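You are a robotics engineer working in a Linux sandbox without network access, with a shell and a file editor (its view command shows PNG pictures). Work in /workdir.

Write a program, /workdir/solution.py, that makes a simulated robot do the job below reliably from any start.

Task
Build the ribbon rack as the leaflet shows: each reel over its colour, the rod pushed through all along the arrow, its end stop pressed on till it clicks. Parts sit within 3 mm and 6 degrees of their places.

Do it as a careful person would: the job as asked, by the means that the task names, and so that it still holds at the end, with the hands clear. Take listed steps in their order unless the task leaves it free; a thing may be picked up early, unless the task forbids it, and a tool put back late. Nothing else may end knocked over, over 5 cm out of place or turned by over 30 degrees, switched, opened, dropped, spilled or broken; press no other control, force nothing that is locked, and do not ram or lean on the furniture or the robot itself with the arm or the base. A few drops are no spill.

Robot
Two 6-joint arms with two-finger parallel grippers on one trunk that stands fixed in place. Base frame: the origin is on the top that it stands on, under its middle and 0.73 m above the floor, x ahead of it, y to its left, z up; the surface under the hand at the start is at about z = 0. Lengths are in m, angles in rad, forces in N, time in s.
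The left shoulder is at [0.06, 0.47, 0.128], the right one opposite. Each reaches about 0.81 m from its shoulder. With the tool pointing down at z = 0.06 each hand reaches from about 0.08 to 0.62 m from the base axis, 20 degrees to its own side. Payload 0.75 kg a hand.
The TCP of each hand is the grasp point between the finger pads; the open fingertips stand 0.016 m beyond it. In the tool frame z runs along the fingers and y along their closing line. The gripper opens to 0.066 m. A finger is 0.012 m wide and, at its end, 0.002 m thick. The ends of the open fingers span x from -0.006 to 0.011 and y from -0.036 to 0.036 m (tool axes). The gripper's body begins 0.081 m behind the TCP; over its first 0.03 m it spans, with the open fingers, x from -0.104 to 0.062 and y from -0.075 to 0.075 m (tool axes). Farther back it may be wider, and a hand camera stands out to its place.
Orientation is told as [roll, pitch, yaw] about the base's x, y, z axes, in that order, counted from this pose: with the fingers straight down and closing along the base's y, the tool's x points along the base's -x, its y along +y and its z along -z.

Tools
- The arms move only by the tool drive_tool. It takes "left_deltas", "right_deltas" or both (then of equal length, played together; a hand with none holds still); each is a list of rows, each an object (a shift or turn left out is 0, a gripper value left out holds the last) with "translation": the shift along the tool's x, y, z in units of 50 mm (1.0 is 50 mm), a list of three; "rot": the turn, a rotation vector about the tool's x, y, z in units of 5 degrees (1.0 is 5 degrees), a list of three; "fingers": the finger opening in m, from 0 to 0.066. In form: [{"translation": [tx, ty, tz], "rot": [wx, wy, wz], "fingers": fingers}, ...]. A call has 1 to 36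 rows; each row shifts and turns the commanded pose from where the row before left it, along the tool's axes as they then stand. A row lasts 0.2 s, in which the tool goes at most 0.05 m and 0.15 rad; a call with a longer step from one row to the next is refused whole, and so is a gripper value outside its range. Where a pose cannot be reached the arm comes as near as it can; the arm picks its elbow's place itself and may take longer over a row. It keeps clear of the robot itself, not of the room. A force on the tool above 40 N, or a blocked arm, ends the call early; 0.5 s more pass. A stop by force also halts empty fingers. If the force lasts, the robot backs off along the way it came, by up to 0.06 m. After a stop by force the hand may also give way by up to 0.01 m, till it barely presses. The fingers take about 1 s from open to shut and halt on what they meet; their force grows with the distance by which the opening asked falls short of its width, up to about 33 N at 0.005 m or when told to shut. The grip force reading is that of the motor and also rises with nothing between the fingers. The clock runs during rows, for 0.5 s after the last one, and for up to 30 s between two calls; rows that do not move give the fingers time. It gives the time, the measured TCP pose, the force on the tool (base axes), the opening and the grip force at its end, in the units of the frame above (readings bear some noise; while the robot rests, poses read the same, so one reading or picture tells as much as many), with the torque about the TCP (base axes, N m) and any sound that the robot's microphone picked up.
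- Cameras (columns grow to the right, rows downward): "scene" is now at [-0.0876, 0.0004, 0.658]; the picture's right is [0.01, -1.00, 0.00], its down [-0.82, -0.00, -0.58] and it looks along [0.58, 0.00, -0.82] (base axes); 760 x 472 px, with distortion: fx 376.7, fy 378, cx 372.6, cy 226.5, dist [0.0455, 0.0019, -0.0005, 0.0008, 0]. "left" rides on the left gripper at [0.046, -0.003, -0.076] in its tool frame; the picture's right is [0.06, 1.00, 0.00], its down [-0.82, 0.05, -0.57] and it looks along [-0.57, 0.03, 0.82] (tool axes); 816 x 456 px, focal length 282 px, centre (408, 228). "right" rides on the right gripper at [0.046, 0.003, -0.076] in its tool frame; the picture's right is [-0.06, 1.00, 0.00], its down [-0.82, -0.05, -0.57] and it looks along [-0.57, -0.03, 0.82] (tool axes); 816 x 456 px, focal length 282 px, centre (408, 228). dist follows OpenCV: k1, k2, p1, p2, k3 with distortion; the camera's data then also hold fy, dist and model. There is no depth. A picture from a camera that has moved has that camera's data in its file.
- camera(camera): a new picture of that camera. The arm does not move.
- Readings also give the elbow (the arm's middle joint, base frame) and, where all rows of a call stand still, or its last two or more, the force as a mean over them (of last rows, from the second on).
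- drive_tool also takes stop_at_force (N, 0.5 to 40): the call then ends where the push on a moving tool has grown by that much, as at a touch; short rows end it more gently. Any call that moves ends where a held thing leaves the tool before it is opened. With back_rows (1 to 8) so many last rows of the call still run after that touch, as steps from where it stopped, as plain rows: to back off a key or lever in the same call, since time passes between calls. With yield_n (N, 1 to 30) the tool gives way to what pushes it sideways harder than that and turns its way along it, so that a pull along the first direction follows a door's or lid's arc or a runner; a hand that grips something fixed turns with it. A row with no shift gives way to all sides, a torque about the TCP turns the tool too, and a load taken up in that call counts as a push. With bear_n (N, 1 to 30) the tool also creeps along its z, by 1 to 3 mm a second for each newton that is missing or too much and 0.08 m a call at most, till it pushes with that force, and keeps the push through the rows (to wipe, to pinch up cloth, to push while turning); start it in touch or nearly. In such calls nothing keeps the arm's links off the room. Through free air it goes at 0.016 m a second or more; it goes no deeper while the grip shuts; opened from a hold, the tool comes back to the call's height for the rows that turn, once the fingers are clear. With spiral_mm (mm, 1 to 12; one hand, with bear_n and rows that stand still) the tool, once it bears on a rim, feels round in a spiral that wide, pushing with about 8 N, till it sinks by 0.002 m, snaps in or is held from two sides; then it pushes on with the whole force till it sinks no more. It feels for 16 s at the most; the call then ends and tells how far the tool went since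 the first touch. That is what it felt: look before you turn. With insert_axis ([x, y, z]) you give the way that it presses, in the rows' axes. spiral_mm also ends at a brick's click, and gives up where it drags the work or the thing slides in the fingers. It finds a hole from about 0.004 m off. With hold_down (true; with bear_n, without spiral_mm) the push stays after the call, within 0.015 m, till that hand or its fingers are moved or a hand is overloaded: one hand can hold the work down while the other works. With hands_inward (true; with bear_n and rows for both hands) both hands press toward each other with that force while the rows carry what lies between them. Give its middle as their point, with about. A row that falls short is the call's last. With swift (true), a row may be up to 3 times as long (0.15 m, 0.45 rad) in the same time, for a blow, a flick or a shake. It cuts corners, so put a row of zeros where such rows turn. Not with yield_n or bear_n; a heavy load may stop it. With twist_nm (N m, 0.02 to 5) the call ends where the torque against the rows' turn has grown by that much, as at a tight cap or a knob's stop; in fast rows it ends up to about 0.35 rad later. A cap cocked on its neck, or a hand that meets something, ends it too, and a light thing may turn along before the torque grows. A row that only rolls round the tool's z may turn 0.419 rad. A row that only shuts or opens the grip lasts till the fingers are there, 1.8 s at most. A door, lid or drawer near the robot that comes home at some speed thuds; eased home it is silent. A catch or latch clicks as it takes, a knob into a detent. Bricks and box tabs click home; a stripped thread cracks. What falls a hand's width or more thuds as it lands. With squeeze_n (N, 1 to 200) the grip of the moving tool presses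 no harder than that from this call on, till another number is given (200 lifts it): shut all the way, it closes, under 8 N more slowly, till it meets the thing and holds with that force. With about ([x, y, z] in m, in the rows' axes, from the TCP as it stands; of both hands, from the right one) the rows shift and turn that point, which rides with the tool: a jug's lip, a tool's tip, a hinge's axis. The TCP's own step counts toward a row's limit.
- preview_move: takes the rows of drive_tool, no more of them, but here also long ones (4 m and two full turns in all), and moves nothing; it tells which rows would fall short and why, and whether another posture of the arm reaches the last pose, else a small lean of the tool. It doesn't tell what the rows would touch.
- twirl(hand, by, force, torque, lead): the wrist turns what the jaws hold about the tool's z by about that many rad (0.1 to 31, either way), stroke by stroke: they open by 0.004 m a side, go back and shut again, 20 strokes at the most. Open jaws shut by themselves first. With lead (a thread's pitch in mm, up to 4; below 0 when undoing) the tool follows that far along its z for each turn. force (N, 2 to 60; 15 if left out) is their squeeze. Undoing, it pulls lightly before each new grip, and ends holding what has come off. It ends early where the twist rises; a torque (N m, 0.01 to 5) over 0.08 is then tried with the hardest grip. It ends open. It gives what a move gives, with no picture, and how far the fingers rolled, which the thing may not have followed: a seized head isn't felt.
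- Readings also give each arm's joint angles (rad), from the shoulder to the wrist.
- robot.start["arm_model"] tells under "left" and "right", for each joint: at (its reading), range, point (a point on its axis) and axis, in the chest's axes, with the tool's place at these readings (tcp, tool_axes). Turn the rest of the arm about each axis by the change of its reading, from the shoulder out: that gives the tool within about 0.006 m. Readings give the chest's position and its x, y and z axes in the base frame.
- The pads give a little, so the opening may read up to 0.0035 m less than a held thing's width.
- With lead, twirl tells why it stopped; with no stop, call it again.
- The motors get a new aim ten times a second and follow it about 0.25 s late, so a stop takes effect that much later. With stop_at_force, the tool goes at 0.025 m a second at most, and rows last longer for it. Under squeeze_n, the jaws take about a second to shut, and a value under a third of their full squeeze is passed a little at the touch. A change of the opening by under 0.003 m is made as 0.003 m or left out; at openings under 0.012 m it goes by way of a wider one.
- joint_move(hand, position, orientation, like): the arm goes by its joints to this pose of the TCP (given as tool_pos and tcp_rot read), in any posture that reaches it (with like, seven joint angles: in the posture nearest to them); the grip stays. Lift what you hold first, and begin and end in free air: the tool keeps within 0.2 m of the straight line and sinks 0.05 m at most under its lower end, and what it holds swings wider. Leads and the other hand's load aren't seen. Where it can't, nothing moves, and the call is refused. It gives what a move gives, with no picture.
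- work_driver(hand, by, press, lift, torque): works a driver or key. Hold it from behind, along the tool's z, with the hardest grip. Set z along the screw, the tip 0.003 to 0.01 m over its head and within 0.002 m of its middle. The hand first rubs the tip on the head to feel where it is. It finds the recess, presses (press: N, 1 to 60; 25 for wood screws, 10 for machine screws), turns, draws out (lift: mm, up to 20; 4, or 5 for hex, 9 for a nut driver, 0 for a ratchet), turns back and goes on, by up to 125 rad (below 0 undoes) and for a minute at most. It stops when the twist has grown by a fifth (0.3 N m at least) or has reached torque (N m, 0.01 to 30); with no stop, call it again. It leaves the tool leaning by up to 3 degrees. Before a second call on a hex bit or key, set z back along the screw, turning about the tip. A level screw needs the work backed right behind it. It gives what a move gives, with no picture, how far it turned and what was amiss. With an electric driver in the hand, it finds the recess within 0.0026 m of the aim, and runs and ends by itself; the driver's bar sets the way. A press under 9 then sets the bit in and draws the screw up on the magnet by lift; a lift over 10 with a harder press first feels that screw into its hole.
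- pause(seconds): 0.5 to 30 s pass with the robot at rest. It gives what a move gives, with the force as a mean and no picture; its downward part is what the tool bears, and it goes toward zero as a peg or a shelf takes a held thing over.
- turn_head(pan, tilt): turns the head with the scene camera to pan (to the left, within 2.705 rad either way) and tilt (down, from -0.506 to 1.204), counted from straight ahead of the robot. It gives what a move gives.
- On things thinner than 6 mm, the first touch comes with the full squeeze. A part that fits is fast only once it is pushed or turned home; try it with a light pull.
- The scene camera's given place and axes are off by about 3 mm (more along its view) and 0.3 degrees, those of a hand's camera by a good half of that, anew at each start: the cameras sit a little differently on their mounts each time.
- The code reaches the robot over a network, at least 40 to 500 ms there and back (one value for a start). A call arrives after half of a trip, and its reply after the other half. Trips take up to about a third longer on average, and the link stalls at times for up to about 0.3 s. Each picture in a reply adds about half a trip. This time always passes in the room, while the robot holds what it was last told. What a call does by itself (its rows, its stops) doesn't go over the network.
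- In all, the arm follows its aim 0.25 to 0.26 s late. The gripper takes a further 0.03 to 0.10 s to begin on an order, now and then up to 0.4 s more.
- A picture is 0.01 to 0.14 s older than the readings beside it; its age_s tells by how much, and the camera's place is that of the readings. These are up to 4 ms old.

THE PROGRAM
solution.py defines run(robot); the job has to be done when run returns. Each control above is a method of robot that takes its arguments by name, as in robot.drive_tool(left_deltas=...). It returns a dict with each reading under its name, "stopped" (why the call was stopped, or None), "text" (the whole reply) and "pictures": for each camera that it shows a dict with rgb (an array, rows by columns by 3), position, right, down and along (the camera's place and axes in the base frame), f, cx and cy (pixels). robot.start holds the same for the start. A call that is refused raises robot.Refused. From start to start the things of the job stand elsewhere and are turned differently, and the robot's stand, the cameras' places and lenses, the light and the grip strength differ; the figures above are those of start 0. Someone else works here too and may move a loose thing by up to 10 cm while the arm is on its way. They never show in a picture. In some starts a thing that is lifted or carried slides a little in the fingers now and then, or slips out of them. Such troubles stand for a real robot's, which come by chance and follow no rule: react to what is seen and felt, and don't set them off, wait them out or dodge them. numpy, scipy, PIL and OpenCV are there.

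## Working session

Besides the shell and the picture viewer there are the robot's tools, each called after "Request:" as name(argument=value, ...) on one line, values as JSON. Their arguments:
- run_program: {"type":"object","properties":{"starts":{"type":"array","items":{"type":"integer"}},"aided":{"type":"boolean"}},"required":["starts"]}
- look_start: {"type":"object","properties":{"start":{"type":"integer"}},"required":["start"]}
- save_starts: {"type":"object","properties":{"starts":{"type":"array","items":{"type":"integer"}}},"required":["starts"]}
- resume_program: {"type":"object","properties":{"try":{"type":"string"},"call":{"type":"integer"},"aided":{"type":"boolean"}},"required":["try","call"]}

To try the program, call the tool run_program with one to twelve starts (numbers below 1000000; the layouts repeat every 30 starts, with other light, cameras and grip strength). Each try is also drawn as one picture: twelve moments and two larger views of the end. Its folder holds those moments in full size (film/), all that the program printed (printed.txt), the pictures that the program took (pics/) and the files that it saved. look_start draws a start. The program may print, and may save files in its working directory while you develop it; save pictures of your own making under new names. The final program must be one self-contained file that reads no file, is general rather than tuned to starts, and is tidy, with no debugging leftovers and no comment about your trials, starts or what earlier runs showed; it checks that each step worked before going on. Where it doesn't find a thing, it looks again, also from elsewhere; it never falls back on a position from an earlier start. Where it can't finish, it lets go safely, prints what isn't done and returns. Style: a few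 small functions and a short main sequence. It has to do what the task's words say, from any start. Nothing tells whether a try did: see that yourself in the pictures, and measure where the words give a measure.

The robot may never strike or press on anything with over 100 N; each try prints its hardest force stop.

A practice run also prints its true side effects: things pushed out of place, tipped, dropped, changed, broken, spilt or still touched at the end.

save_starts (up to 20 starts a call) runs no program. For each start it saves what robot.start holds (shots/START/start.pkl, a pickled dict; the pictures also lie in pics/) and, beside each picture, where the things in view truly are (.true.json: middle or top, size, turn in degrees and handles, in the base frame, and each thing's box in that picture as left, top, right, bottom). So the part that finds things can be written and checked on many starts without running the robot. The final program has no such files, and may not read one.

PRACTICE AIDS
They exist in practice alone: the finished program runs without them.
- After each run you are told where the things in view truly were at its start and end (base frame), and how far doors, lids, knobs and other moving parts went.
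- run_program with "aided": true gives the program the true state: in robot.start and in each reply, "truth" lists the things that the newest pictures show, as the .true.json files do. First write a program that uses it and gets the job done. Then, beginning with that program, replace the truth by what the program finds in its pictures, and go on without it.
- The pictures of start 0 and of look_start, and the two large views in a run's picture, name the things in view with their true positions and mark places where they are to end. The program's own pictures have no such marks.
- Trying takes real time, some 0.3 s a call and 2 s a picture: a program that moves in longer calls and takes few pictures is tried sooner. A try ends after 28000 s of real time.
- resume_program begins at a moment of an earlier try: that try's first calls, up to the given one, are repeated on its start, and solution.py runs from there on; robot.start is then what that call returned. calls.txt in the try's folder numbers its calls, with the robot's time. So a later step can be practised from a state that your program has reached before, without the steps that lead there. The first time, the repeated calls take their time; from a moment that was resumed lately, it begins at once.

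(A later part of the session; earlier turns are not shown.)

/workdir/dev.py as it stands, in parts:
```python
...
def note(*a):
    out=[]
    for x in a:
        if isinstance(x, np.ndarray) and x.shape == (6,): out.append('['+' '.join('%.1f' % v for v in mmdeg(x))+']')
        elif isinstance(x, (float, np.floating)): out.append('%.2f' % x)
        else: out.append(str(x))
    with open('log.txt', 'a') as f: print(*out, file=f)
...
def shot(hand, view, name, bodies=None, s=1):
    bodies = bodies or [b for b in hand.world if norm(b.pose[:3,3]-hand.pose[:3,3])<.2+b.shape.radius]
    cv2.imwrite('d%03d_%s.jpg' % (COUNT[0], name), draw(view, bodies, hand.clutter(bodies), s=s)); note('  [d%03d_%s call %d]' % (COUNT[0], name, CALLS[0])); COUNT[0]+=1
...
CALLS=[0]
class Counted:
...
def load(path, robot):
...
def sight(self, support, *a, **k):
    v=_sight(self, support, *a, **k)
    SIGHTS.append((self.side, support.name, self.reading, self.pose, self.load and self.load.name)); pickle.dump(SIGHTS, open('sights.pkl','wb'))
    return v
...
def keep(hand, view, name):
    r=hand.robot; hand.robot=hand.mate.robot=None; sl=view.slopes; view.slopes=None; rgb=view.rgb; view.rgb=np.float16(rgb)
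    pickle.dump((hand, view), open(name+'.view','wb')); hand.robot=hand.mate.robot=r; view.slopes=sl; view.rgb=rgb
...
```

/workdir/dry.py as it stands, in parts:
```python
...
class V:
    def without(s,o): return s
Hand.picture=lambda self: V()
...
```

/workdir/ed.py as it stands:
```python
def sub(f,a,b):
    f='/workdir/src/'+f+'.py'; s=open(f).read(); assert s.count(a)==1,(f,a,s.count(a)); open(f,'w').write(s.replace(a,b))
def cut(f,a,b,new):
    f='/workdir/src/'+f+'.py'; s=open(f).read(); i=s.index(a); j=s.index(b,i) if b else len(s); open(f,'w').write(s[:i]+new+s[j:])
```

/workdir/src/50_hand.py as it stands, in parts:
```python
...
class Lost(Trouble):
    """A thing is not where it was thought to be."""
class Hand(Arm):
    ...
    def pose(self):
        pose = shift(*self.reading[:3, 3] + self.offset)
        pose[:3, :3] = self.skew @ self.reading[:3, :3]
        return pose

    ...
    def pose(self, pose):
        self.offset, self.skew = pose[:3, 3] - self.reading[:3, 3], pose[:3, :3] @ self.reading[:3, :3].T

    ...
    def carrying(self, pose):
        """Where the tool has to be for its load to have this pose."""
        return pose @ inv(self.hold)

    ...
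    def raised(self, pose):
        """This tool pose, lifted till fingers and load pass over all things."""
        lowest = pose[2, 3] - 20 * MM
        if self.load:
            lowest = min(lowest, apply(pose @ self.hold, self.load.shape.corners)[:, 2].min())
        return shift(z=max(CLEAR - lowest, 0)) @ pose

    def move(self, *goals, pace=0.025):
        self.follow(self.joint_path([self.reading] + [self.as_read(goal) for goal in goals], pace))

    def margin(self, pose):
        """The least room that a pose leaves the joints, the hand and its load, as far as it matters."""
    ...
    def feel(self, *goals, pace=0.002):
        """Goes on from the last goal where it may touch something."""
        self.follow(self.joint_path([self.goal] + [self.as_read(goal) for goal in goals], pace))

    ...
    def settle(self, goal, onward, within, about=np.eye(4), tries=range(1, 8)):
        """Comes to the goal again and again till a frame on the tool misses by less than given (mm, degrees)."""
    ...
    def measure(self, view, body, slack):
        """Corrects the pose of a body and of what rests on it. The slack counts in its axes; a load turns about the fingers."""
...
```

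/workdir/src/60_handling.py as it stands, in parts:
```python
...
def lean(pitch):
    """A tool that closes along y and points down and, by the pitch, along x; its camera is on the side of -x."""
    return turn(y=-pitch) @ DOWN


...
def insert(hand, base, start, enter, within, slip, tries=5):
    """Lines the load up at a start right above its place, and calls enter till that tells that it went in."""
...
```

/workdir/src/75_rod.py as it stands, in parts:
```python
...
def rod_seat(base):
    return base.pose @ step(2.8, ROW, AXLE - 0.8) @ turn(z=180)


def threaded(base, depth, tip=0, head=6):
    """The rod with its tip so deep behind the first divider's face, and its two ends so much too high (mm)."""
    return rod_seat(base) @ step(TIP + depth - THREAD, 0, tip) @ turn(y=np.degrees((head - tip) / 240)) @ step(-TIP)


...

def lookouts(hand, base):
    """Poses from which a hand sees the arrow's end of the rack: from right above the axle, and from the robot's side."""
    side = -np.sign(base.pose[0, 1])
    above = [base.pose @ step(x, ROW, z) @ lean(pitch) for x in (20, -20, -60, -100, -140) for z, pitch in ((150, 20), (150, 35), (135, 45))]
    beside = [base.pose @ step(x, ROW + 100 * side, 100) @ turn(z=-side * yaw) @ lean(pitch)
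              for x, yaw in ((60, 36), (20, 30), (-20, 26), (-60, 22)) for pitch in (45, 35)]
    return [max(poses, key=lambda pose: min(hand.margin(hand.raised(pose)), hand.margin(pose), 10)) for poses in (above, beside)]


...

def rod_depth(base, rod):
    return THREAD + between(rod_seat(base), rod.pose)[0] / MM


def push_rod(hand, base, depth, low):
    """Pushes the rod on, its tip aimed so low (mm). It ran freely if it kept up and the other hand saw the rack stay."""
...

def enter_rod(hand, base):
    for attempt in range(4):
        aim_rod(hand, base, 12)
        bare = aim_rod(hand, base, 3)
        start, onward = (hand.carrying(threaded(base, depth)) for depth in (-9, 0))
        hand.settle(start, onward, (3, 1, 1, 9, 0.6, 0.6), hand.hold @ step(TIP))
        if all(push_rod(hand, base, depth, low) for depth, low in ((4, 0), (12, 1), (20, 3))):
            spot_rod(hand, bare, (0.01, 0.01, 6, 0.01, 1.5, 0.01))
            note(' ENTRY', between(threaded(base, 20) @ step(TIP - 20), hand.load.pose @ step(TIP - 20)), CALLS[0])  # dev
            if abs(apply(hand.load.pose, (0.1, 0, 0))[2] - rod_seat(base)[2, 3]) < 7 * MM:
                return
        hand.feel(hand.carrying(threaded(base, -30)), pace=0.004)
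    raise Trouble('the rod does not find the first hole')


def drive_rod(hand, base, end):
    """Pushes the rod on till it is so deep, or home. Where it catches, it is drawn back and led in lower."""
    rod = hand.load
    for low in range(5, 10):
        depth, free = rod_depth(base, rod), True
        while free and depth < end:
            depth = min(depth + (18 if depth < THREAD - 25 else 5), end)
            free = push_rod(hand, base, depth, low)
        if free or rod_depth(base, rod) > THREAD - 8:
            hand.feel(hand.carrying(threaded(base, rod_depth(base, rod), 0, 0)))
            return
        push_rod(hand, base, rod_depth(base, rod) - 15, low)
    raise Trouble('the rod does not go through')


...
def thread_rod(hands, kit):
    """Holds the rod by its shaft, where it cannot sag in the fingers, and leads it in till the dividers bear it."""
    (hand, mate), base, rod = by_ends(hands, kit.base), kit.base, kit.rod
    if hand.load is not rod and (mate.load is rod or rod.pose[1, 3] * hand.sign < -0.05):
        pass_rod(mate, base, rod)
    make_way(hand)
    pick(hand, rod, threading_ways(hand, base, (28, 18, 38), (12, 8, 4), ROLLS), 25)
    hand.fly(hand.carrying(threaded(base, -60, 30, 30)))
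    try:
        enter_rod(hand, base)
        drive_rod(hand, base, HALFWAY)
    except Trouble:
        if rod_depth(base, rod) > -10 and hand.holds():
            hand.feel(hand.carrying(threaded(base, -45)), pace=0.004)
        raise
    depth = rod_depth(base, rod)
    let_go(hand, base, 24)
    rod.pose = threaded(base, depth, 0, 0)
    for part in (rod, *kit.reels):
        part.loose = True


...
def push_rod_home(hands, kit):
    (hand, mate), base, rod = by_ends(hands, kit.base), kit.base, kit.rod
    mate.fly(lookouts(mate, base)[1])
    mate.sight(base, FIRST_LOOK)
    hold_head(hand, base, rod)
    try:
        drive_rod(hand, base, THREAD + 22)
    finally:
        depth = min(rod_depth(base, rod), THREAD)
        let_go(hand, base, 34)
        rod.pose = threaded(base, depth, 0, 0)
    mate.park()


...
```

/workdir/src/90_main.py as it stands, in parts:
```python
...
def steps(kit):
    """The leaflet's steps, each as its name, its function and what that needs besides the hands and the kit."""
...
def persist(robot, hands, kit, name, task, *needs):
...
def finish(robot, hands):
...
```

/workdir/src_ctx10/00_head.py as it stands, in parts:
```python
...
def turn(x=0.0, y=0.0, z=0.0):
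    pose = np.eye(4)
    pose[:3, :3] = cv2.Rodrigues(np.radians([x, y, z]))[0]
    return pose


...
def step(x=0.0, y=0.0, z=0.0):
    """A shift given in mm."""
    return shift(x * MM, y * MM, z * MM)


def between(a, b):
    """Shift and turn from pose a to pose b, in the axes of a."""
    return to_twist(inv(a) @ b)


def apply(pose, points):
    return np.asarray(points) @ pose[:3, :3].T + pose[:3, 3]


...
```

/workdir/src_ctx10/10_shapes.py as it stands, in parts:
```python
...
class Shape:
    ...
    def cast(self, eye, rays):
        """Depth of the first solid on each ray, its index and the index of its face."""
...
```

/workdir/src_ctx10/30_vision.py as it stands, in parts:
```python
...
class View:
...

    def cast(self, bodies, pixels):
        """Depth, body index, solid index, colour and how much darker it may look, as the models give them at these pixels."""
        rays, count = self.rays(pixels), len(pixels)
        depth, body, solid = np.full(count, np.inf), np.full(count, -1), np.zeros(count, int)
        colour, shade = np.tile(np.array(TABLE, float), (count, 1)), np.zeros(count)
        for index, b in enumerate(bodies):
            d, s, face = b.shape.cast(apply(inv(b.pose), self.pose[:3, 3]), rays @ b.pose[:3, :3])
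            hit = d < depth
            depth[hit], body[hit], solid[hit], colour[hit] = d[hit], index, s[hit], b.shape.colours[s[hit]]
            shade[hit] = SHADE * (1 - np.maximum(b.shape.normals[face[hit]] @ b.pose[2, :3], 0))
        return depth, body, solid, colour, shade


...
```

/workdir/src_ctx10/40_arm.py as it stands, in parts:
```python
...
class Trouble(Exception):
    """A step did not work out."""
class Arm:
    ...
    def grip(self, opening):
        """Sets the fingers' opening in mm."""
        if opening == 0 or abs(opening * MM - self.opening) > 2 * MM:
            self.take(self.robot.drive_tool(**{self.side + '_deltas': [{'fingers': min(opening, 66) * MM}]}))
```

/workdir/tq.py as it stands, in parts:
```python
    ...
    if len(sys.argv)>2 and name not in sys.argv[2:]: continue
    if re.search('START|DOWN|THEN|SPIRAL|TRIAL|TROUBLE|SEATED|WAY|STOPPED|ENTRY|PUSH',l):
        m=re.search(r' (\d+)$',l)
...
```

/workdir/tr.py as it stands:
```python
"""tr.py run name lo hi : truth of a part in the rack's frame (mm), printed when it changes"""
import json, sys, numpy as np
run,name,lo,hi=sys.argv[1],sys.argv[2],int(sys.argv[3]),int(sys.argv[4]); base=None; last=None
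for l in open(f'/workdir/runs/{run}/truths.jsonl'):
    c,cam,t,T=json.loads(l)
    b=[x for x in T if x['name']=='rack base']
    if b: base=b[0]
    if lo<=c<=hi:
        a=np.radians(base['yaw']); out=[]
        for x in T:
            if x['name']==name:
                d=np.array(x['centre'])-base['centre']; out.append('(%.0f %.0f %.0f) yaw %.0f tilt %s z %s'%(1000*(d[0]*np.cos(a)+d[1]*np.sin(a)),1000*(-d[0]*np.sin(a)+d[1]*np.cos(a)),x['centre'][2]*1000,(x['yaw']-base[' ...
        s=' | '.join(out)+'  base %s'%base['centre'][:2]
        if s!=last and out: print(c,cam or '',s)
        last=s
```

View /workdir/v/a.png

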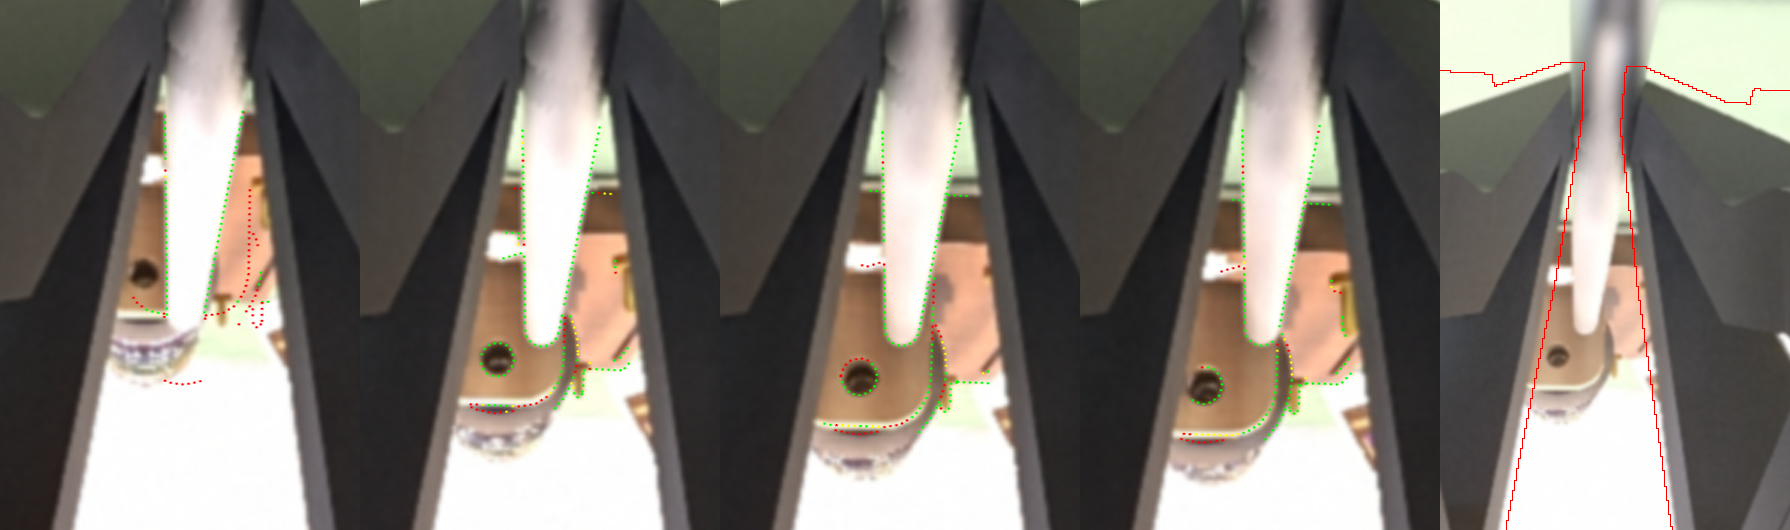

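```bash
cd /workdir && for r in runs/046_* runs/054_start{64,72,74}; do echo "$r: $(awk '/SAVED threading the rod after/{f=1} /SAVED pushing/{f=0} f' $r/log.txt | grep -E "measure \w+ rod|WAY" | head -7 | sed -E 's/ WAY (l|r)\w+ .*/W\1/; s/  measure (l|r)\w+ rod/\1/' | tr '\n' ' ' | cut -c1-290)"; done; python3 tq.py 054_start74 rod | cut -c1-170 | head -50
```

```text
runs/046_start64: Wr r 0.76 186 [-0.0 -0.0 -0.0 -0.0 -0.7 -0.0] l 0.50 45 [0.3 1.6 0.0 -0.0 -0.0 1.1] l 0.38 71 [-0.0 -0.0 5.0 0.0 -1.3 0.0] l 0.75 45 [-2.1 -0.2 0.0 0.0 -0.0 0.2] l 0.33 75 [-0.0 0.0 -1.5 -0.0 -0.2 -0.0] 
runs/046_start65: Wr r 0.53 193 [-0.1 0.0 -0.0 0.0 -0.4 0.0] l 0.64 45 [1.6 1.9 -0.0 -0.0 -0.0 0.2] l 0.52 80 [-0.0 -0.0 2.1 0.0 -1.2 0.0] l 0.77 37 [-2.9 -0.4 -0.0 0.0 -0.0 -0.1] l 0.78 74 [0.0 0.0 1.4 -0.0 0.3 0.0] 
runs/046_start66: 
runs/046_start69: Wr r 0.84 190 [-0.0 0.0 0.1 -0.0 -0.2 0.1] l 0.89 36 [-0.9 -0.2 0.0 -0.0 -0.0 -0.3] l 0.48 80 [-0.0 -0.0 -2.1 -0.0 -1.0 -0.0] l 0.90 37 [0.8 -0.0 -0.0 0.0 0.0 -0.2] l 0.47 80 [0.0 -0.0 0.1 -0.0 0.2 -0.0] 
runs/046_start72: Wr r 0.58 140 [-0.1 0.0 0.0 0.0 0.0 0.0] Wl l 0.73 104 [-0.1 0.7 0.6 0.0 3.9 0.2] r 0.49 65 [-0.5 9.6 0.0 0.0 -0.0 2.5] r 0.39 89 [-0.0 -0.0 -7.4 0.0 -1.1 0.0] r 0.59 48 [-0.4 -0.7 0.0 0.0 0.0 -0.5] 
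runs/046_start74: Wr r 0.64 141 [-0.0 0.0 -0.0 -0.0 -0.2 0.0] Wl l 0.87 101 [-0.0 0.4 -0.4 0.0 -0.5 -0.8] r 0.70 60 [-5.2 3.1 0.0 -0.0 -0.0 0.2] r 0.48 76 [0.0 -0.0 1.8 -0.0 -0.3 0.0] r 0.79 53 [1.5 0.2 -0.0 0.0 -0.0 0.1] 
runs/046_start75: Wr r 0.86 167 [0.0 0.0 0.1 0.1 1.1 -0.3] l 0.67 63 [0.5 -4.0 0.0 -0.0 -0.0 0.1] l 0.41 69 [0.0 -0.0 9.5 -0.0 -2.8 -0.0] l 0.87 55 [-3.7 0.4 0.0 -0.0 -0.0 -0.1] l 0.70 76 [-0.0 0.0 0.1 -0.0 -0.1 -0.0] 
runs/046_start81: Wr r 0.71 188 [0.1 0.0 0.1 -0.0 0.5 0.0] l 0.66 40 [-0.4 1.3 0.0 -0.0 -0.0 0.4] l 0.48 75 [-0.0 -0.0 3.2 -0.0 -1.3 -0.0] l 0.85 41 [-4.7 -0.2 0.0 0.0 0.0 0.2] l 0.65 76 [-0.0 0.0 -0.9 -0.0 0.3 0.0] 
runs/054_start64: Wr r 0.73 189 [-0.0 0.0 -0.0 -0.0 -0.7 -0.0] l 0.55 47 [-0.8 1.2 0.0 0.0 0.0 0.9] l 0.40 65 [0.0 0.0 27.2 0.0 -1.3 -0.0] l 0.61 47 [0.4 0.0 -0.0 0.0 0.0 0.3] l 0.36 80 [-0.0 0.0 -3.2 0.0 0.0 -0.0] l 0.40 91 [-0.0 0.0 -11.3 0.0 0.1 -0.0] 
runs/054_start72: Wr r 0.59 145 [0.0 -0.0 -0.0 0.0 -0.1 0.0] Wl l 0.77 145 [-0.0 1.2 -0.9 -0.0 -0.0 -0.4] r 0.45 60 [-1.7 11.1 0.0 0.0 -0.0 0.6] r 0.42 81 [0.0 -0.0 -2.3 -0.0 -0.5 -0.0] r 0.71 51 [-0.9 0.1 0.0 -0.0 -0.0 0.2] 
runs/054_start74: Wr r 0.65 143 [-0.0 0.1 -0.0 -0.0 -0.2 0.1] Wl l 0.88 95 [0.0 0.8 -1.0 -0.0 -0.0 0.2] r 0.77 50 [-2.5 2.9 0.0 -0.0 -0.0 0.5] r 0.40 83 [0.0 0.0 -1.3 -0.0 -0.6 -0.0] r 0.77 49 [-0.4 0.2 -0.0 0.0 0.0 -0.0] 
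SAVED threading the rod after call 657 time 1423.20
 WAY right 14.50 1.50 1.42 9.80 [61.0, 22.0, 122.0, -17.0, 81.0, 146.0] [51.0, 10.0, 109.0, 54.0, 45.0, -89.0] 
 WAY left 15.38 0.62 0.00 9.80 [-73.0, 22.0, 87.0, -2.0, 43.0, 3.0] [-59.0, -5.0, 134.0, -16.0, 26.0, 29.0] 
 PUSH 4.00 [1.3 -0.0 -0.0 -0.0 0.0 0.1] [-223.7 0.8 2.0 -0.0 1.5 -0.0] [-3.2  7.1 -0.1] 
 PUSH 12.00 [-0.1 0.1 -0.0 -0.0 0.0 -0.0] [-217.7 0.3 1.8 0.3 1.7 0.1] [-3.   6.3 -0.2] 
 PUSH 20.00 [0.0 -0.1 -0.0 -0.0 0.0 0.0] [-209.2 0.5 0.7 0.3 2.0 0.1] [-2.8  6.9 -0.1] 
 ENTRY [-0.2 0.6 -1.7 0.3 0.7 0.1] 733    T(209 19 61) yaw 72 tilt 92
 PUSH 37.85 [0.0 0.1 -0.0 -0.0 0.0 -0.0] [-191.0 0.4 0.0 0.2 2.6 0.2] [-2.6  7.  -0.3] 
 PUSH 55.85 [-0.2 -0.3 -0.0 -0.0 0.0 -0.1] [-173.7 -0.3 -1.1 0.2 2.4 0.2] [-2.4  7.   0.4] 
 PUSH 73.85 [0.1 -0.1 0.0 0.0 0.0 0.1] [-156.1 0.8 -1.3 0.1 2.4 0.0] [-2.6  7.2 -0.9] 
 PUSH 91.85 [0.0 -0.2 0.0 0.0 0.0 0.1] [-137.2 0.1 -2.0 0.1 2.4 0.1] [-2.7  7.6  0. ] 
 PUSH 109.85 [-0.1 0.2 0.0 0.0 0.0 -0.2] [-119.3 0.8 -2.7 0.1 2.5 0.1] [-3.4  7.8  1.3] 
 PUSH 127.85 [0.3 -0.2 0.0 0.0 0.0 0.3] [-101.8 1.2 -3.0 0.2 2.4 -0.3] [-3.1  8.2  0.4] 
 PUSH 145.85 [-0.2 0.2 0.0 0.0 0.0 -0.2] [-84.7 0.6 -3.5 0.0 2.6 0.1] [-2.8  9.1 -0.5] 
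 PUSH 150.00 [-0.1 0.0 0.0 0.0 0.0 -0.0] [-81.1 -0.1 -3.6 -0.3 2.4 0.3] [-3.2  8.8  0.9] 
SAVED pushing the rod home after call 753 time 1630.20
 WAY left 14.75 1.25 0.00 21.60 [-64.0, 12.0, 114.0, -7.0, 35.0, 16.0] [-67.0, 25.0, 96.0, -5.0, 39.0, 12.0] 
 PUSH 168.20 [0.1 -0.3 0.0 0.0 -0.0 0.1] [-63.0 -0.6 -1.8 0.2 1.8 -0.3] [-2.7  8.7  0.3] 
 PUSH 186.20 [0.1 0.0 0.0 0.0 -0.0 0.0] [-45.4 -0.6 -3.3 0.2 2.0 -0.2] [-3.2  9.2 -0.3] 
 PUSH 204.20 [-0.1 0.0 0.0 0.0 -0.0 -0.0] [-27.1 -0.3 -3.4 0.2 2.0 -0.2] [-2.5  8.  -0.3] 
 PUSH 209.20 [-0.1 -0.0 0.0 0.0 -0.0 0.0] [-22.0 -0.3 -3.5 0.1 2.0 -0.1] [-3.7  9.3 -1.3] 
 PUSH 214.20 [-0.4 0.5 0.0 0.0 -0.0 -0.1] [-17.4 0.0 -3.6 0.1 2.0 -0.3] [-3.8  9.3 -0.2] 
 PUSH 219.20 [-0.0 -0.0 0.0 0.0 -0.0 0.0] [-12.3 0.1 -3.9 -0.0 2.0 -0.1] [-3.2 10.5  0.8] 
 PUSH 224.20 [0.0 -0.1 0.0 0.0 -0.0 0.0] [-6.9 -0.1 -3.9 -0.0 1.9 -0.2] [-3.8  8.8  0.9] 
 PUSH 229.20 [-0.0 0.0 0.0 0.0 -0.0 -0.0] [-2.4 0.3 -3.9 0.0 1.9 -0.2] [-2.9 11.1  1.4] 
 PUSH 234.20 [-0.0 0.0 0.0 0.0 -0.0 -0.0] [2.5 0.4 -3.9 0.0 2.0 -0.2] [-2.8  9.1  0.2] 
 PUSH 239.20 [-0.0 0.0 0.0 0.0 -0.0 0.0] [5.4 0.5 -3.9 -0.1 2.3 -0.2] [-5.9 16.1  4.3] 
 PUSH 244.20 [-1.2 -0.1 0.0 0.0 -0.0 0.0] [6.2 0.7 -5.3 -0.1 2.9 -0.3] [-7.9 23.6  8.5] 
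 PUSH 249.20 [-7.0 -0.7 0.0 0.0 -0.0 0.2] [6.3 0.7 -5.0 -0.1 2.8 -0.4] [-8.6 20.7  7.5] 
```

```bash
cd /workdir && cat > e.py <<'EOF'
from ed import *
cut('30_vision', '    def without', '    def cast(self, bodies', '')
cut('75_rod', 'def lookouts', 'def rod_depth', '''def watch_rack(hand, base):
    """Takes a hand to where it sees the arrow's end of the rack from the robot's side."""
    side = -np.sign(base.pose[0, 1])
    poses = [base.pose @ step(x, ROW + 100 * side, 100) @ turn(z=-side * yaw) @ lean(pitch)
             for x, yaw in ((20, 30), (-20, 26), (-60, 22)) for pitch in (45, 35)]
    hand.grip(66)
    hand.fly(max(poses, key=lambda pose: min(hand.margin(hand.raised(pose)), hand.margin(pose), 10)))
    hand.sight(base, FIRST_LOOK)


def look_along(hand, base):
    """Between the fingers the camera sees the rod and the first divider. Returns how far (mm) that corrects the tip's place."""
    before = apply(hand.load.pose, (TIP * MM, 0, 0))
    view = hand.sight(base, (4, 8, 6, 1, 1.5, 1.5))
    seen = hand.measure(view, hand.load, (1.5, 0.2, 2.5, 0.01, 3, 0.2))
    shot(hand, view, 'along')  # dev
    keep(hand, view, 'along%d' % CALLS[0])  # dev
    note(' ALONG', between(rod_seat(base), hand.load.pose @ step(TIP)), (apply(inv(base.pose), hand.load.pose[:3, 3]) * 1000).round(1), CALLS[0])  # dev
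    if not seen:
        raise Lost('the rod is not seen between the fingers')
    return norm((apply(hand.load.pose, (TIP * MM, 0, 0)) - before) @ base.pose[:3, 1:3]) / MM


def aim_rod(hand, base):
    """Holds the tip below the first hole, so that both show, till two looks agree. Then lines it up."""
    aside, depth = 0, -35
    for _ in range(8):
        hand.move(hand.carrying(threaded(base, depth, -8) @ step(y=aside)), pace=0.008)
        try:
            if look_along(hand, base) < 2.5 and depth > -20:
                start, onward = (hand.carrying(threaded(base, depth, 1)) for depth in (-9, 0))
                return hand.settle(start, onward, (3, 1, 1, 9, 0.6, 0.6), hand.hold @ step(TIP))
            aside, depth = 0, -14
        except Lost:
            aside, depth = -12 if aside > 0 else 12, -35
    raise Lost('the first hole is not found')


''')
cut('75_rod', 'def enter_rod', 'def drive_rod', '''def enter_rod(hand, base):
    for attempt in range(3):
        aim_rod(hand, base)
        look_along(hand, base)  # dev
        if all(push_rod(hand, base, depth, low) for depth, low in ((4, -0.5), (12, 1), (20, 3))) and look_along(hand, base) < 9:
            return
        hand.feel(hand.carrying(threaded(base, -30)), pace=0.004)
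    raise Trouble('the rod does not find the first hole')


''')
sub('75_rod', '''    hand.fly(hand.carrying(threaded(base, -60, 30, 30)))
''', '''    hand.fly(hand.carrying(threaded(base, -45, 20, 20)))
    watch_rack(mate, base)
''')
sub('75_rod', '''    mate.fly(lookouts(mate, base)[1])
    mate.sight(base, FIRST_LOOK)
''', '''    watch_rack(mate, base)
''')
EOF
python3 e.py; cat > solution.py <<'EOF'
import sys; sys.path.insert(0,'/workdir')
import dev
from dev import *
def run(robot):
    robot = Counted(robot); kit, hands = load('/workdir/runs/056_start72/held.state', robot)
    for name, *rest_ in steps(kit)[11:14]:
        persist(robot, hands, kit, name, *rest_)
    finish(robot, hands); robot.camera(camera='scene')
EOF
grep SAVED runs/056_start72/log.txt
```

```text
SAVED held after call 691 time 1500.30
```

```bash
cd /workdir && sed -i 's#056_start72/held.state#054_start72/threading_the_rod.state#' solution.py
```

```text
(no output)
```

Request:
resume_program(try="054_start72", call=648, aided=true)

```text
start 72: the program ran to its end; ended at 1860 s after 214 calls; force stops 0; side effects: none; picture: runs/057_start72/film.png
truly, at the start (base frame, m): rack base middle [0.38, -0.042, 0.021], turned 101.0 degrees; divider middle [0.16, 0.346, 0.037], turned -72.0 degrees; divider middle [0.174, 0.304, 0.037], turned -72.0 degrees; divider middle [0.188, 0.262, 0.037], turned -72.0 degrees; divider middle [0.201, 0.22, 0.037], turned -72.0 degrees; divider middle [0.215, 0.179, 0.037], turned -72.0 degrees; divider middle [0.229, 0.137, 0.037], turned -72.0 degrees; red ribbon reel middle [0.428, 0.253, 0.034], turned 13.0 degrees; yellow ribbon reel middle [0.39, 0.414, 0.034], turned 13.0 degrees; green ribbon reel middle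 [0.44, 0.199, 0.034], turned 13.0 degrees; blue ribbon reel middle [0.415, 0.306, 0.034], turned 13.0 degrees; purple ribbon reel middle [0.403, 0.36, 0.034], turned 13.0 degrees; reel rod middle [0.188, -0.351, 0.025], turned -2.0 degrees; guide bar middle [0.384, -0.376, 0.005], turned 99.0 degrees; brass inch scale middle [0.222, -0.102, 0.019], turned -93.0 degrees; black end stop middle [0.24, -0.352, 0.016], turned 178.0 degrees
truly, at the end (base frame, m): rack base middle [0.383, -0.048, 0.021], turned 101.0 degrees; divider middle [0.347, 0.046, 0.041], turned 101.0 degrees; divider middle [0.355, 0.007, 0.041], turned 101.0 degrees; divider middle [0.362, -0.032, 0.041], turned -79.0 degrees; divider middle [0.37, -0.071, 0.041], turned -79.0 degrees; divider middle [0.377, -0.11, 0.041], turned -79.0 degrees; divider middle [0.385, -0.15, 0.041], turned 101.0 degrees; red ribbon reel middle [0.38, -0.13, 0.053], turned 10.0 degrees; yellow ribbon reel middle [0.373, -0.091, 0.053], turned 10.0 degrees; green ribbon reel middle [0.366, -0.051, 0.053], turned -169.0 degrees; blue ribbon reel middle [0.358, -0.012, 0.053], turned 11.0 degrees; purple ribbon reel middle [0.351, 0.026, 0.053], turned -169.0 degrees; reel rod middle [0.366, -0.05, 0.056], turned 11.0 degrees; guide bar middle [0.384, -0.376, 0.005], turned 99.0 degrees; brass inch scale middle [0.222, -0.102, 0.019], turned -93.0 degrees; black end stop middle [0.388, -0.169, 0.056], turned -169.0 degrees
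end stop: the end stop was not gripped
```

```bash
cd /workdir && sed -i "s/ENTRY|PUSH/ENTRY|PUSH|ALONG|PRESS/" tq.py && python3 tq.py 057_start72 | cut -c1-170 | head -60; grep -B3 ALONG runs/057_start72/log.txt | grep -E "sight|measure" | cut -c1-100
```

```text
 WAY right 11.50 4.50 2.63 9.80 [60.0, 30.0, 107.0, -9.0, 89.0, 151.0] [42.0, 23.0, 91.0, 50.0, 51.0, -86.0] 
 WAY left 16.00 0.00 0.00 9.80 [-56.0, 24.0, 87.0, -20.0, 40.0, 36.0] [-29.0, 8.0, 122.0, -43.0, 36.0, 83.0] 
 ALONG [-137.3 9.8 -6.8 -0.2 -0.6 1.2] [265.6  10.8  47.7] 696    T(268 9 48) yaw -83 tilt 89
 ALONG [-114.5 -2.9 -13.8 0.1 2.9 -0.2] [242.6  20.4  48.5] 698    T(245 19 49) yaw 60 tilt 93
 ALONG [-110.5 0.1 -0.0 -0.1 1.2 -0.1] [238.8  17.7  58.5] 707    T(243 16 59) yaw 77 tilt 91
 PUSH 4.00 [0.3 -0.1 -0.0 -0.0 0.0 0.1] [-224.7 1.0 2.1 -0.1 1.1 -0.3] [-5.4  5.6  1.2] 
 PUSH 12.00 [-0.7 -0.1 0.0 0.0 -0.0 0.1] [-217.0 1.0 3.0 0.0 1.6 0.1] [-5.7  5.   0.7] 
 PUSH 20.00 [-0.1 -0.0 0.0 0.0 -0.0 -0.0] [-207.8 0.7 2.1 0.0 1.6 0.2] [-4.7  5.7  1. ] 
 ALONG [-81.7 1.0 0.5 0.0 1.0 0.2] [210.   17.5  58.5] 714    T(212 17 59) yaw 77 tilt 91
 PUSH 39.79 [0.1 -0.0 0.0 0.0 -0.0 0.0] [-188.8 1.6 0.8 0.0 2.1 0.1] [-5.5  4.9 -0.4] 
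 PUSH 57.79 [-0.0 -0.1 0.0 0.0 -0.0 0.0] [-170.8 2.1 -0.2 0.1 2.5 0.1] [-6.2  6.  -0.2] 
 PUSH 75.79 [-0.1 0.1 -0.0 0.0 -0.0 0.0] [-153.5 0.8 -0.1 0.1 2.5 0.3] [-5.5  6.5  0.6] 
 PUSH 93.79 [0.8 0.1 -0.0 -0.0 0.0 -0.1] [-134.7 2.1 0.7 0.2 2.5 0.3] [-6.5  7.6 -0.9] 
 PUSH 111.79 [0.2 -0.1 0.0 0.0 -0.0 -0.0] [-118.1 3.0 0.9 0.1 2.5 0.3] [-7.1  7.4 -0.6] 
 PUSH 129.79 [-0.7 0.0 0.0 0.0 -0.0 0.1] [-100.3 2.5 0.3 0.1 2.3 0.5] [-5.3  7.  -0.1] 
 PUSH 147.79 [0.0 -0.1 0.0 0.0 -0.0 0.0] [-82.0 3.2 0.0 0.1 2.4 0.4] [-6.4  8.1  0. ] 
 PUSH 150.00 [0.1 0.0 0.0 0.0 -0.0 -0.0] [-80.0 3.5 -0.1 0.1 2.4 0.5] [-6.4  9.4  0.3] 
 WAY left 16.00 0.00 0.00 21.60 [-41.0, 18.0, 110.0, -35.0, 33.0, 65.0] [-48.0, 28.0, 94.0, -28.0, 34.0, 51.0] 
 PUSH 164.42 [0.2 -0.5 0.0 0.0 0.0 0.1] [-66.3 0.6 -1.0 -0.4 1.9 -0.1] [-5.9  7.4  0.1] 
 PUSH 182.42 [-0.1 0.1 0.0 0.0 -0.0 -0.1] [-47.4 1.4 -1.8 -0.1 1.9 -0.1] [-5.4  6.8  0.1] 
 PUSH 200.42 [-0.1 0.0 0.0 0.0 -0.0 -0.0] [-30.6 1.8 -1.8 -0.1 2.0 0.1] [-6.3  8.1 -0.1] 
 PUSH 218.42 [-0.1 -0.0 0.0 0.0 -0.0 0.0] [-12.8 1.7 -2.5 -0.0 2.1 0.0] [-7.   8.9 -1.8] 
 PUSH 223.42 [-0.1 0.2 0.0 0.0 -0.0 -0.0] [-7.9 2.4 -2.4 -0.1 2.1 0.2] [-6.4  8.8 -2.2] 
 PUSH 228.42 [1.6 -0.0 0.0 0.0 0.0 0.0] [-1.2 2.0 -2.2 -0.1 2.1 0.3] [-6.1  8.3 -1.3] 
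 PUSH 233.42 [-1.7 -0.1 0.0 0.0 -0.0 0.0] [-0.4 2.3 -2.2 -0.1 2.1 0.3] [-6.2  9.5 -0.9] 
 PUSH 238.42 [0.2 0.0 0.0 0.0 0.0 -0.0] [4.5 2.6 -3.7 -0.2 2.5 0.1] [-9.  12.6  1. ] 
 PUSH 243.42 [-0.8 -0.1 0.0 0.0 0.0 -0.1] [5.3 3.0 -4.4 -0.3 2.8 -0.0] [-11.5  17.7   4.5] 
 PUSH 248.42 [-4.6 -1.3 0.0 0.0 0.0 -0.0] [5.5 3.2 -3.7 -0.2 2.5 0.0] [-11.3  19.5   3.1] 
 WAY right 16.00 0.00 0.00 21.60 [50.0, 16.0, 121.0, -19.0, 69.0, 154.0] [30.0, 28.0, 93.0, 36.0, 53.0, -91.0] 
TROUBLE end stop the end stop was not gripped 
 WAY right 16.00 0.00 0.00 21.60 [51.0, 16.0, 121.0, -19.0, 68.0, 154.0] [30.0, 28.0, 93.0, 36.0, 53.0, -91.0] 
 WAY left 16.00 0.00 0.00 21.60 [-48.0, 29.0, 93.0, -27.0, 35.0, 51.0] [-48.0, 29.0, 93.0, -27.0, 35.0, 51.0] 
 PRESS 6.00 None None [-2.3 -6.5  2. ] [-0.1  5.9  6.7] 
 PRESS 11.00 None None [ -1.9 -13.    1.2] [-0.3  9.2  6.4] 
 PRESS 16.00 None None [ -4.  -18.9  -0.9] [-0.9 12.6  7.6] 
 PRESS 20.00 snap None [  3.  -18.1  -0.2] [-3.2 16.1  5.1] 
 PRESS 0.00 None None [-6.  -0.2 -1.4] [ 0.1 -0.3  2.8] 
  sight left base 0.58 82 [0.1 -8.1 -1.9 0.9 -0.1 1.5]
  measure left rod 0.82 193 [-2.4 0.1 -3.7 -0.0 -4.0 -0.0]
  sight left base 0.58 90 [0.7 1.6 -0.9 -0.1 0.3 -0.3]
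  measure left rod 0.81 193 [0.0 0.0 -0.1 0.0 0.0 0.0]
  sight left base 0.50 83 [0.9 0.0 -0.3 0.1 -0.1 -0.1]
  measure left rod 0.85 192 [0.0 0.0 0.0 0.0 -0.0 0.0]
  sight left base 0.53 74 [-0.3 0.6 0.4 -0.0 0.1 -0.0]
  measure left rod 0.85 185 [0.1 -0.0 0.2 0.0 -0.6 0.0]
```

```bash
cd /workdir && grep -A16 "SAVED end stop after" runs/057_start72/log.txt | cut -c1-150; grep -B8 "TROUBLE end stop" runs/046_start75/log.txt | cut -c1-150; python3 tr.py 057_start72 'black end stop' 795 850 | head; grep -h -A1 "at part" runs/*/log.txt | grep -E "hold (19|20|21|22)" | cut -c1-14 | sort | uniq -c
```

```text
SAVED end stop after call 776 time 1661.50
 WAY right 16.00 0.00 0.00 21.60 [50.0, 16.0, 121.0, -19.0, 69.0, 154.0] [30.0, 28.0, 93.0, 36.0, 53.0, -91.0]
  sight right rod tray 0.71 239 [5.1 -3.4 1.7 -0.0 0.2 0.0]
  sight right rod tray 0.73 278 [-0.5 -0.6 -0.1 0.1 -0.1 0.1]
  measure right end stop 0.59 77 [-0.1 0.0 -0.1 -0.1 -0.1 0.4]
  [d007_pick call 786]
     back [0.84, 0.04, 0.29, 0.31, 0.01, 0.54]
     forth [0.24, 0.26, 0.27, 0.07, -0.32, 0.41] [[0.5, 0.05, 0.07, 0.01, -0.54, 0.21], [0.1, 0.18, 0.33, 0.26, 0.31, 0.47]]
   settle 0 [1.0 -1.6 1.9 0.1 -0.1 0.1]
     back [0.57, 0.09, 0.35, -0.09, -0.75, 0.55]
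     forth [0.14, 0.05, 0.08, 0.15, -0.04, 0.14] [[0.58, 0.1, 0.27, 0.09, -0.56, 0.52], [0.42, 0.21, 0.38, 0.21, -0.02, 0.54]]
   settle 1 [0.5 -1.1 0.3 0.1 -0.0 0.0]
  at part [0.3 0.5 -0.6 0.3 0.2 0.1]
  opening 23.10
TROUBLE end stop the end stop was not gripped
SAVED end stop trouble1 after call 793 time 1696.80
   find base 1054 0.76 0.76 0.49 0.46
SAVED end stop after call 578 time 1219.80
 WAY right 16.00 0.00 0.00 21.60 [29.0, 6.0, 128.0, 14.0, 46.0, -95.0] [62.0, 44.0, 67.0, 8.0, 63.0, -52.0]
  sight right rod tray 0.67 243 [-2.6 -12.2 2.0 -5.8 0.0 0.8]
  sight right rod tray 0.62 278 [-0.7 2.7 1.9 0.4 -0.6 -0.3]
  measure right end stop 0.58 94 [-0.0 -0.1 0.1 0.1 -0.1 0.4]
  [d075_pick call 586]
   settle 0 [-0.2 0.1 0.2 -0.4 0.1 0.1]
  at part [0.8 0.0 1.2 -0.1 0.1 -0.2]
TROUBLE end stop the end stop was not gripped
795  (-271 199 16) yaw 77 tilt 90 z [0.005, 0.027]  base [0.383, -0.048]
798  (-271 199 16) yaw 77 tilt 90 z [0.004, 0.028]  base [0.383, -0.048]
817  (-271 198 16) yaw -89 tilt 91 z [0.004, 0.028]  base [0.383, -0.048]
818  (-269 198 32) yaw -93 tilt 91 z [0.02, 0.043]  base [0.383, -0.048]
819  (-267 197 117) yaw -97 tilt 90 z [0.105, 0.128]  base [0.383, -0.048]
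820  (-242 140 119) yaw -101 tilt 55 z [0.102, 0.137]  base [0.383, -0.048]
821  (-191 25 111) yaw 83 tilt 90 z [0.1, 0.122]  base [0.383, -0.048]
822  (-191 25 111) yaw 85 tilt 90 z [0.1, 0.122]  base [0.383, -0.048]
823  (-191 25 111) yaw 85 tilt 90 z [0.099, 0.122]  base [0.383, -0.048]
825  (-191 25 110) yaw 85 tilt 90 z [0.099, 0.122]  base [0.383, -0.048]
      7   hold 20.40 [
      7   hold 20.50 [
      2   hold 20.60 [
      4   hold 20.70 [
     10   hold 20.80 [
      4   hold 20.90 [
      3   hold 21.10 [
```

```bash
cd /workdir && python3 - <<'EOF'
import cv2,glob,numpy as np
a=cv2.imread('runs/057_start72/d007_pick.jpg'); b=cv2.imread(sorted(glob.glob('runs/046_start75/d075_pick.jpg'))[0])
f=lambda a: cv2.resize(a[40:260,280:540],None,fx=2.6,fy=2.6,interpolation=cv2.INTER_CUBIC)
cv2.imwrite('v/a.png',np.hstack([f(a),f(b)]))
EOF
grep -A3 "at part" runs/057_start72/log.txt | grep -E "at part|hold|opening" | tail -6;  for r in runs/046_* runs/054_*; do awk '/SAVED end stop after/{f=1} f' $r/log.txt | grep -m1 -A1 "at part" | tr '\n' ' '; echo; done
```

```text
  at part [0.3 0.5 -0.6 0.3 0.2 0.1]
  opening 23.10
  at part [-0.1 0.6 0.1 -0.0 0.1 0.3]
  hold 21.10 [0.6 -0.0 -0.1 -0.0 -0.1 0.0]
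  at part [0.6 -1.1 -0.2 0.0 -0.0 -0.1]
  hold 20.50 [-0.9 0.0 0.0 0.0 0.1 0.0]
  at part [-0.3 -0.8 -0.8 0.5 -0.0 -0.4]   hold 20.80 [-0.5 0.0 1.4 0.0 0.1 0.0] 
  at part [-0.1 0.1 0.1 0.2 0.0 0.2]   hold 20.90 [-0.3 0.0 0.4 0.0 -0.1 0.0] 

  at part [0.3 0.3 -0.4 0.2 0.1 -0.2]   hold 20.90 [-0.6 0.0 0.8 0.0 -0.1 0.0] 

  at part [0.0 -1.5 0.5 0.1 0.0 -0.3]   hold 20.80 [0.5 -0.0 0.1 -0.0 -0.2 0.0] 
  at part [0.8 0.0 1.2 -0.1 0.1 -0.2] TROUBLE end stop the end stop was not gripped 
  at part [0.4 0.0 0.2 0.1 0.0 0.2]   hold 20.90 [-1.5 0.0 -0.1 0.0 0.2 0.0] 
  at part [-0.6 0.7 0.5 0.2 0.0 -0.4]   hold 20.80 [0.5 0.0 0.3 0.0 -0.1 0.0] 


  at part [-0.2 -0.7 0.7 -0.1 -0.0 0.3]   hold 20.80 [1.4 -0.0 -0.6 -0.0 -0.0 0.0] 
```

View /workdir/v/a.png

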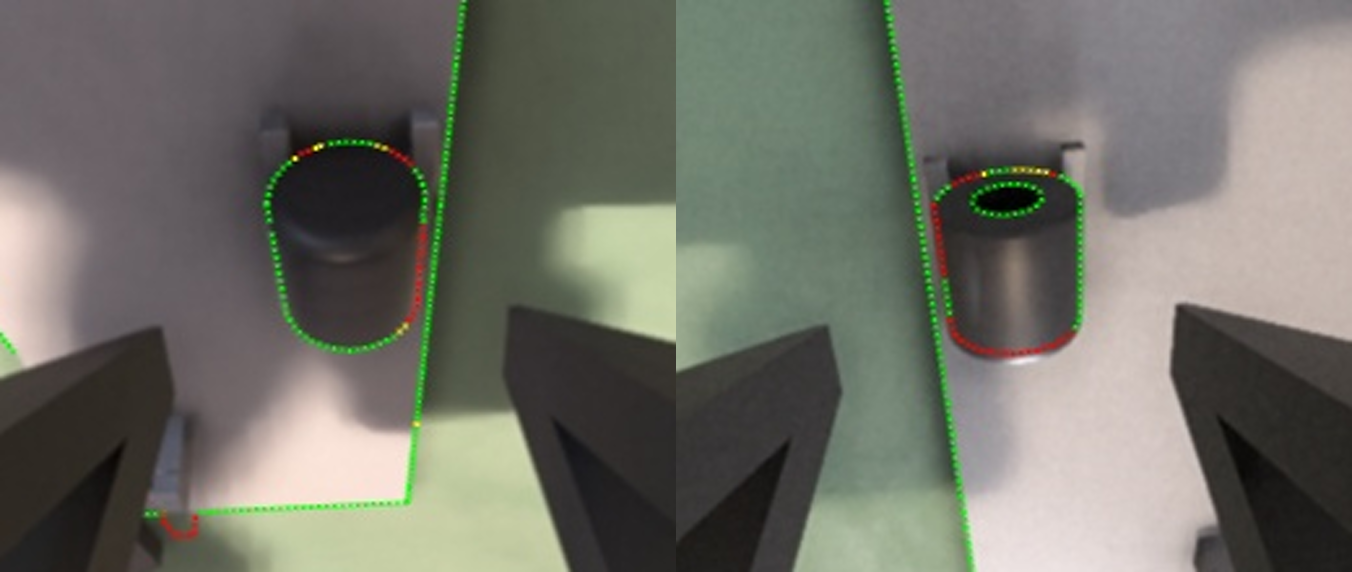

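```bash
cd /workdir && sed -i '/^        look_along(hand, base)  # dev$/d' src/75_rod.py && cat > full.py <<'EOF'
import sys; sys.path.insert(0,'/workdir')
from dev import *
_run=run
def run(robot):
    _run(robot); robot.camera(camera='scene')
EOF
cp full.py solution.py; timeout 200 python3 dry.py 7 8 | cut -c1-300
```

```text
7 leaf 0.52 -0.03 -88 wall -0.66 0.55 rows 3747 |  | fly 0 38s
8 leaf 0.52 -0.14 -92 wall -0.65 0.55 rows 3874 |  | fly 0 37s
```

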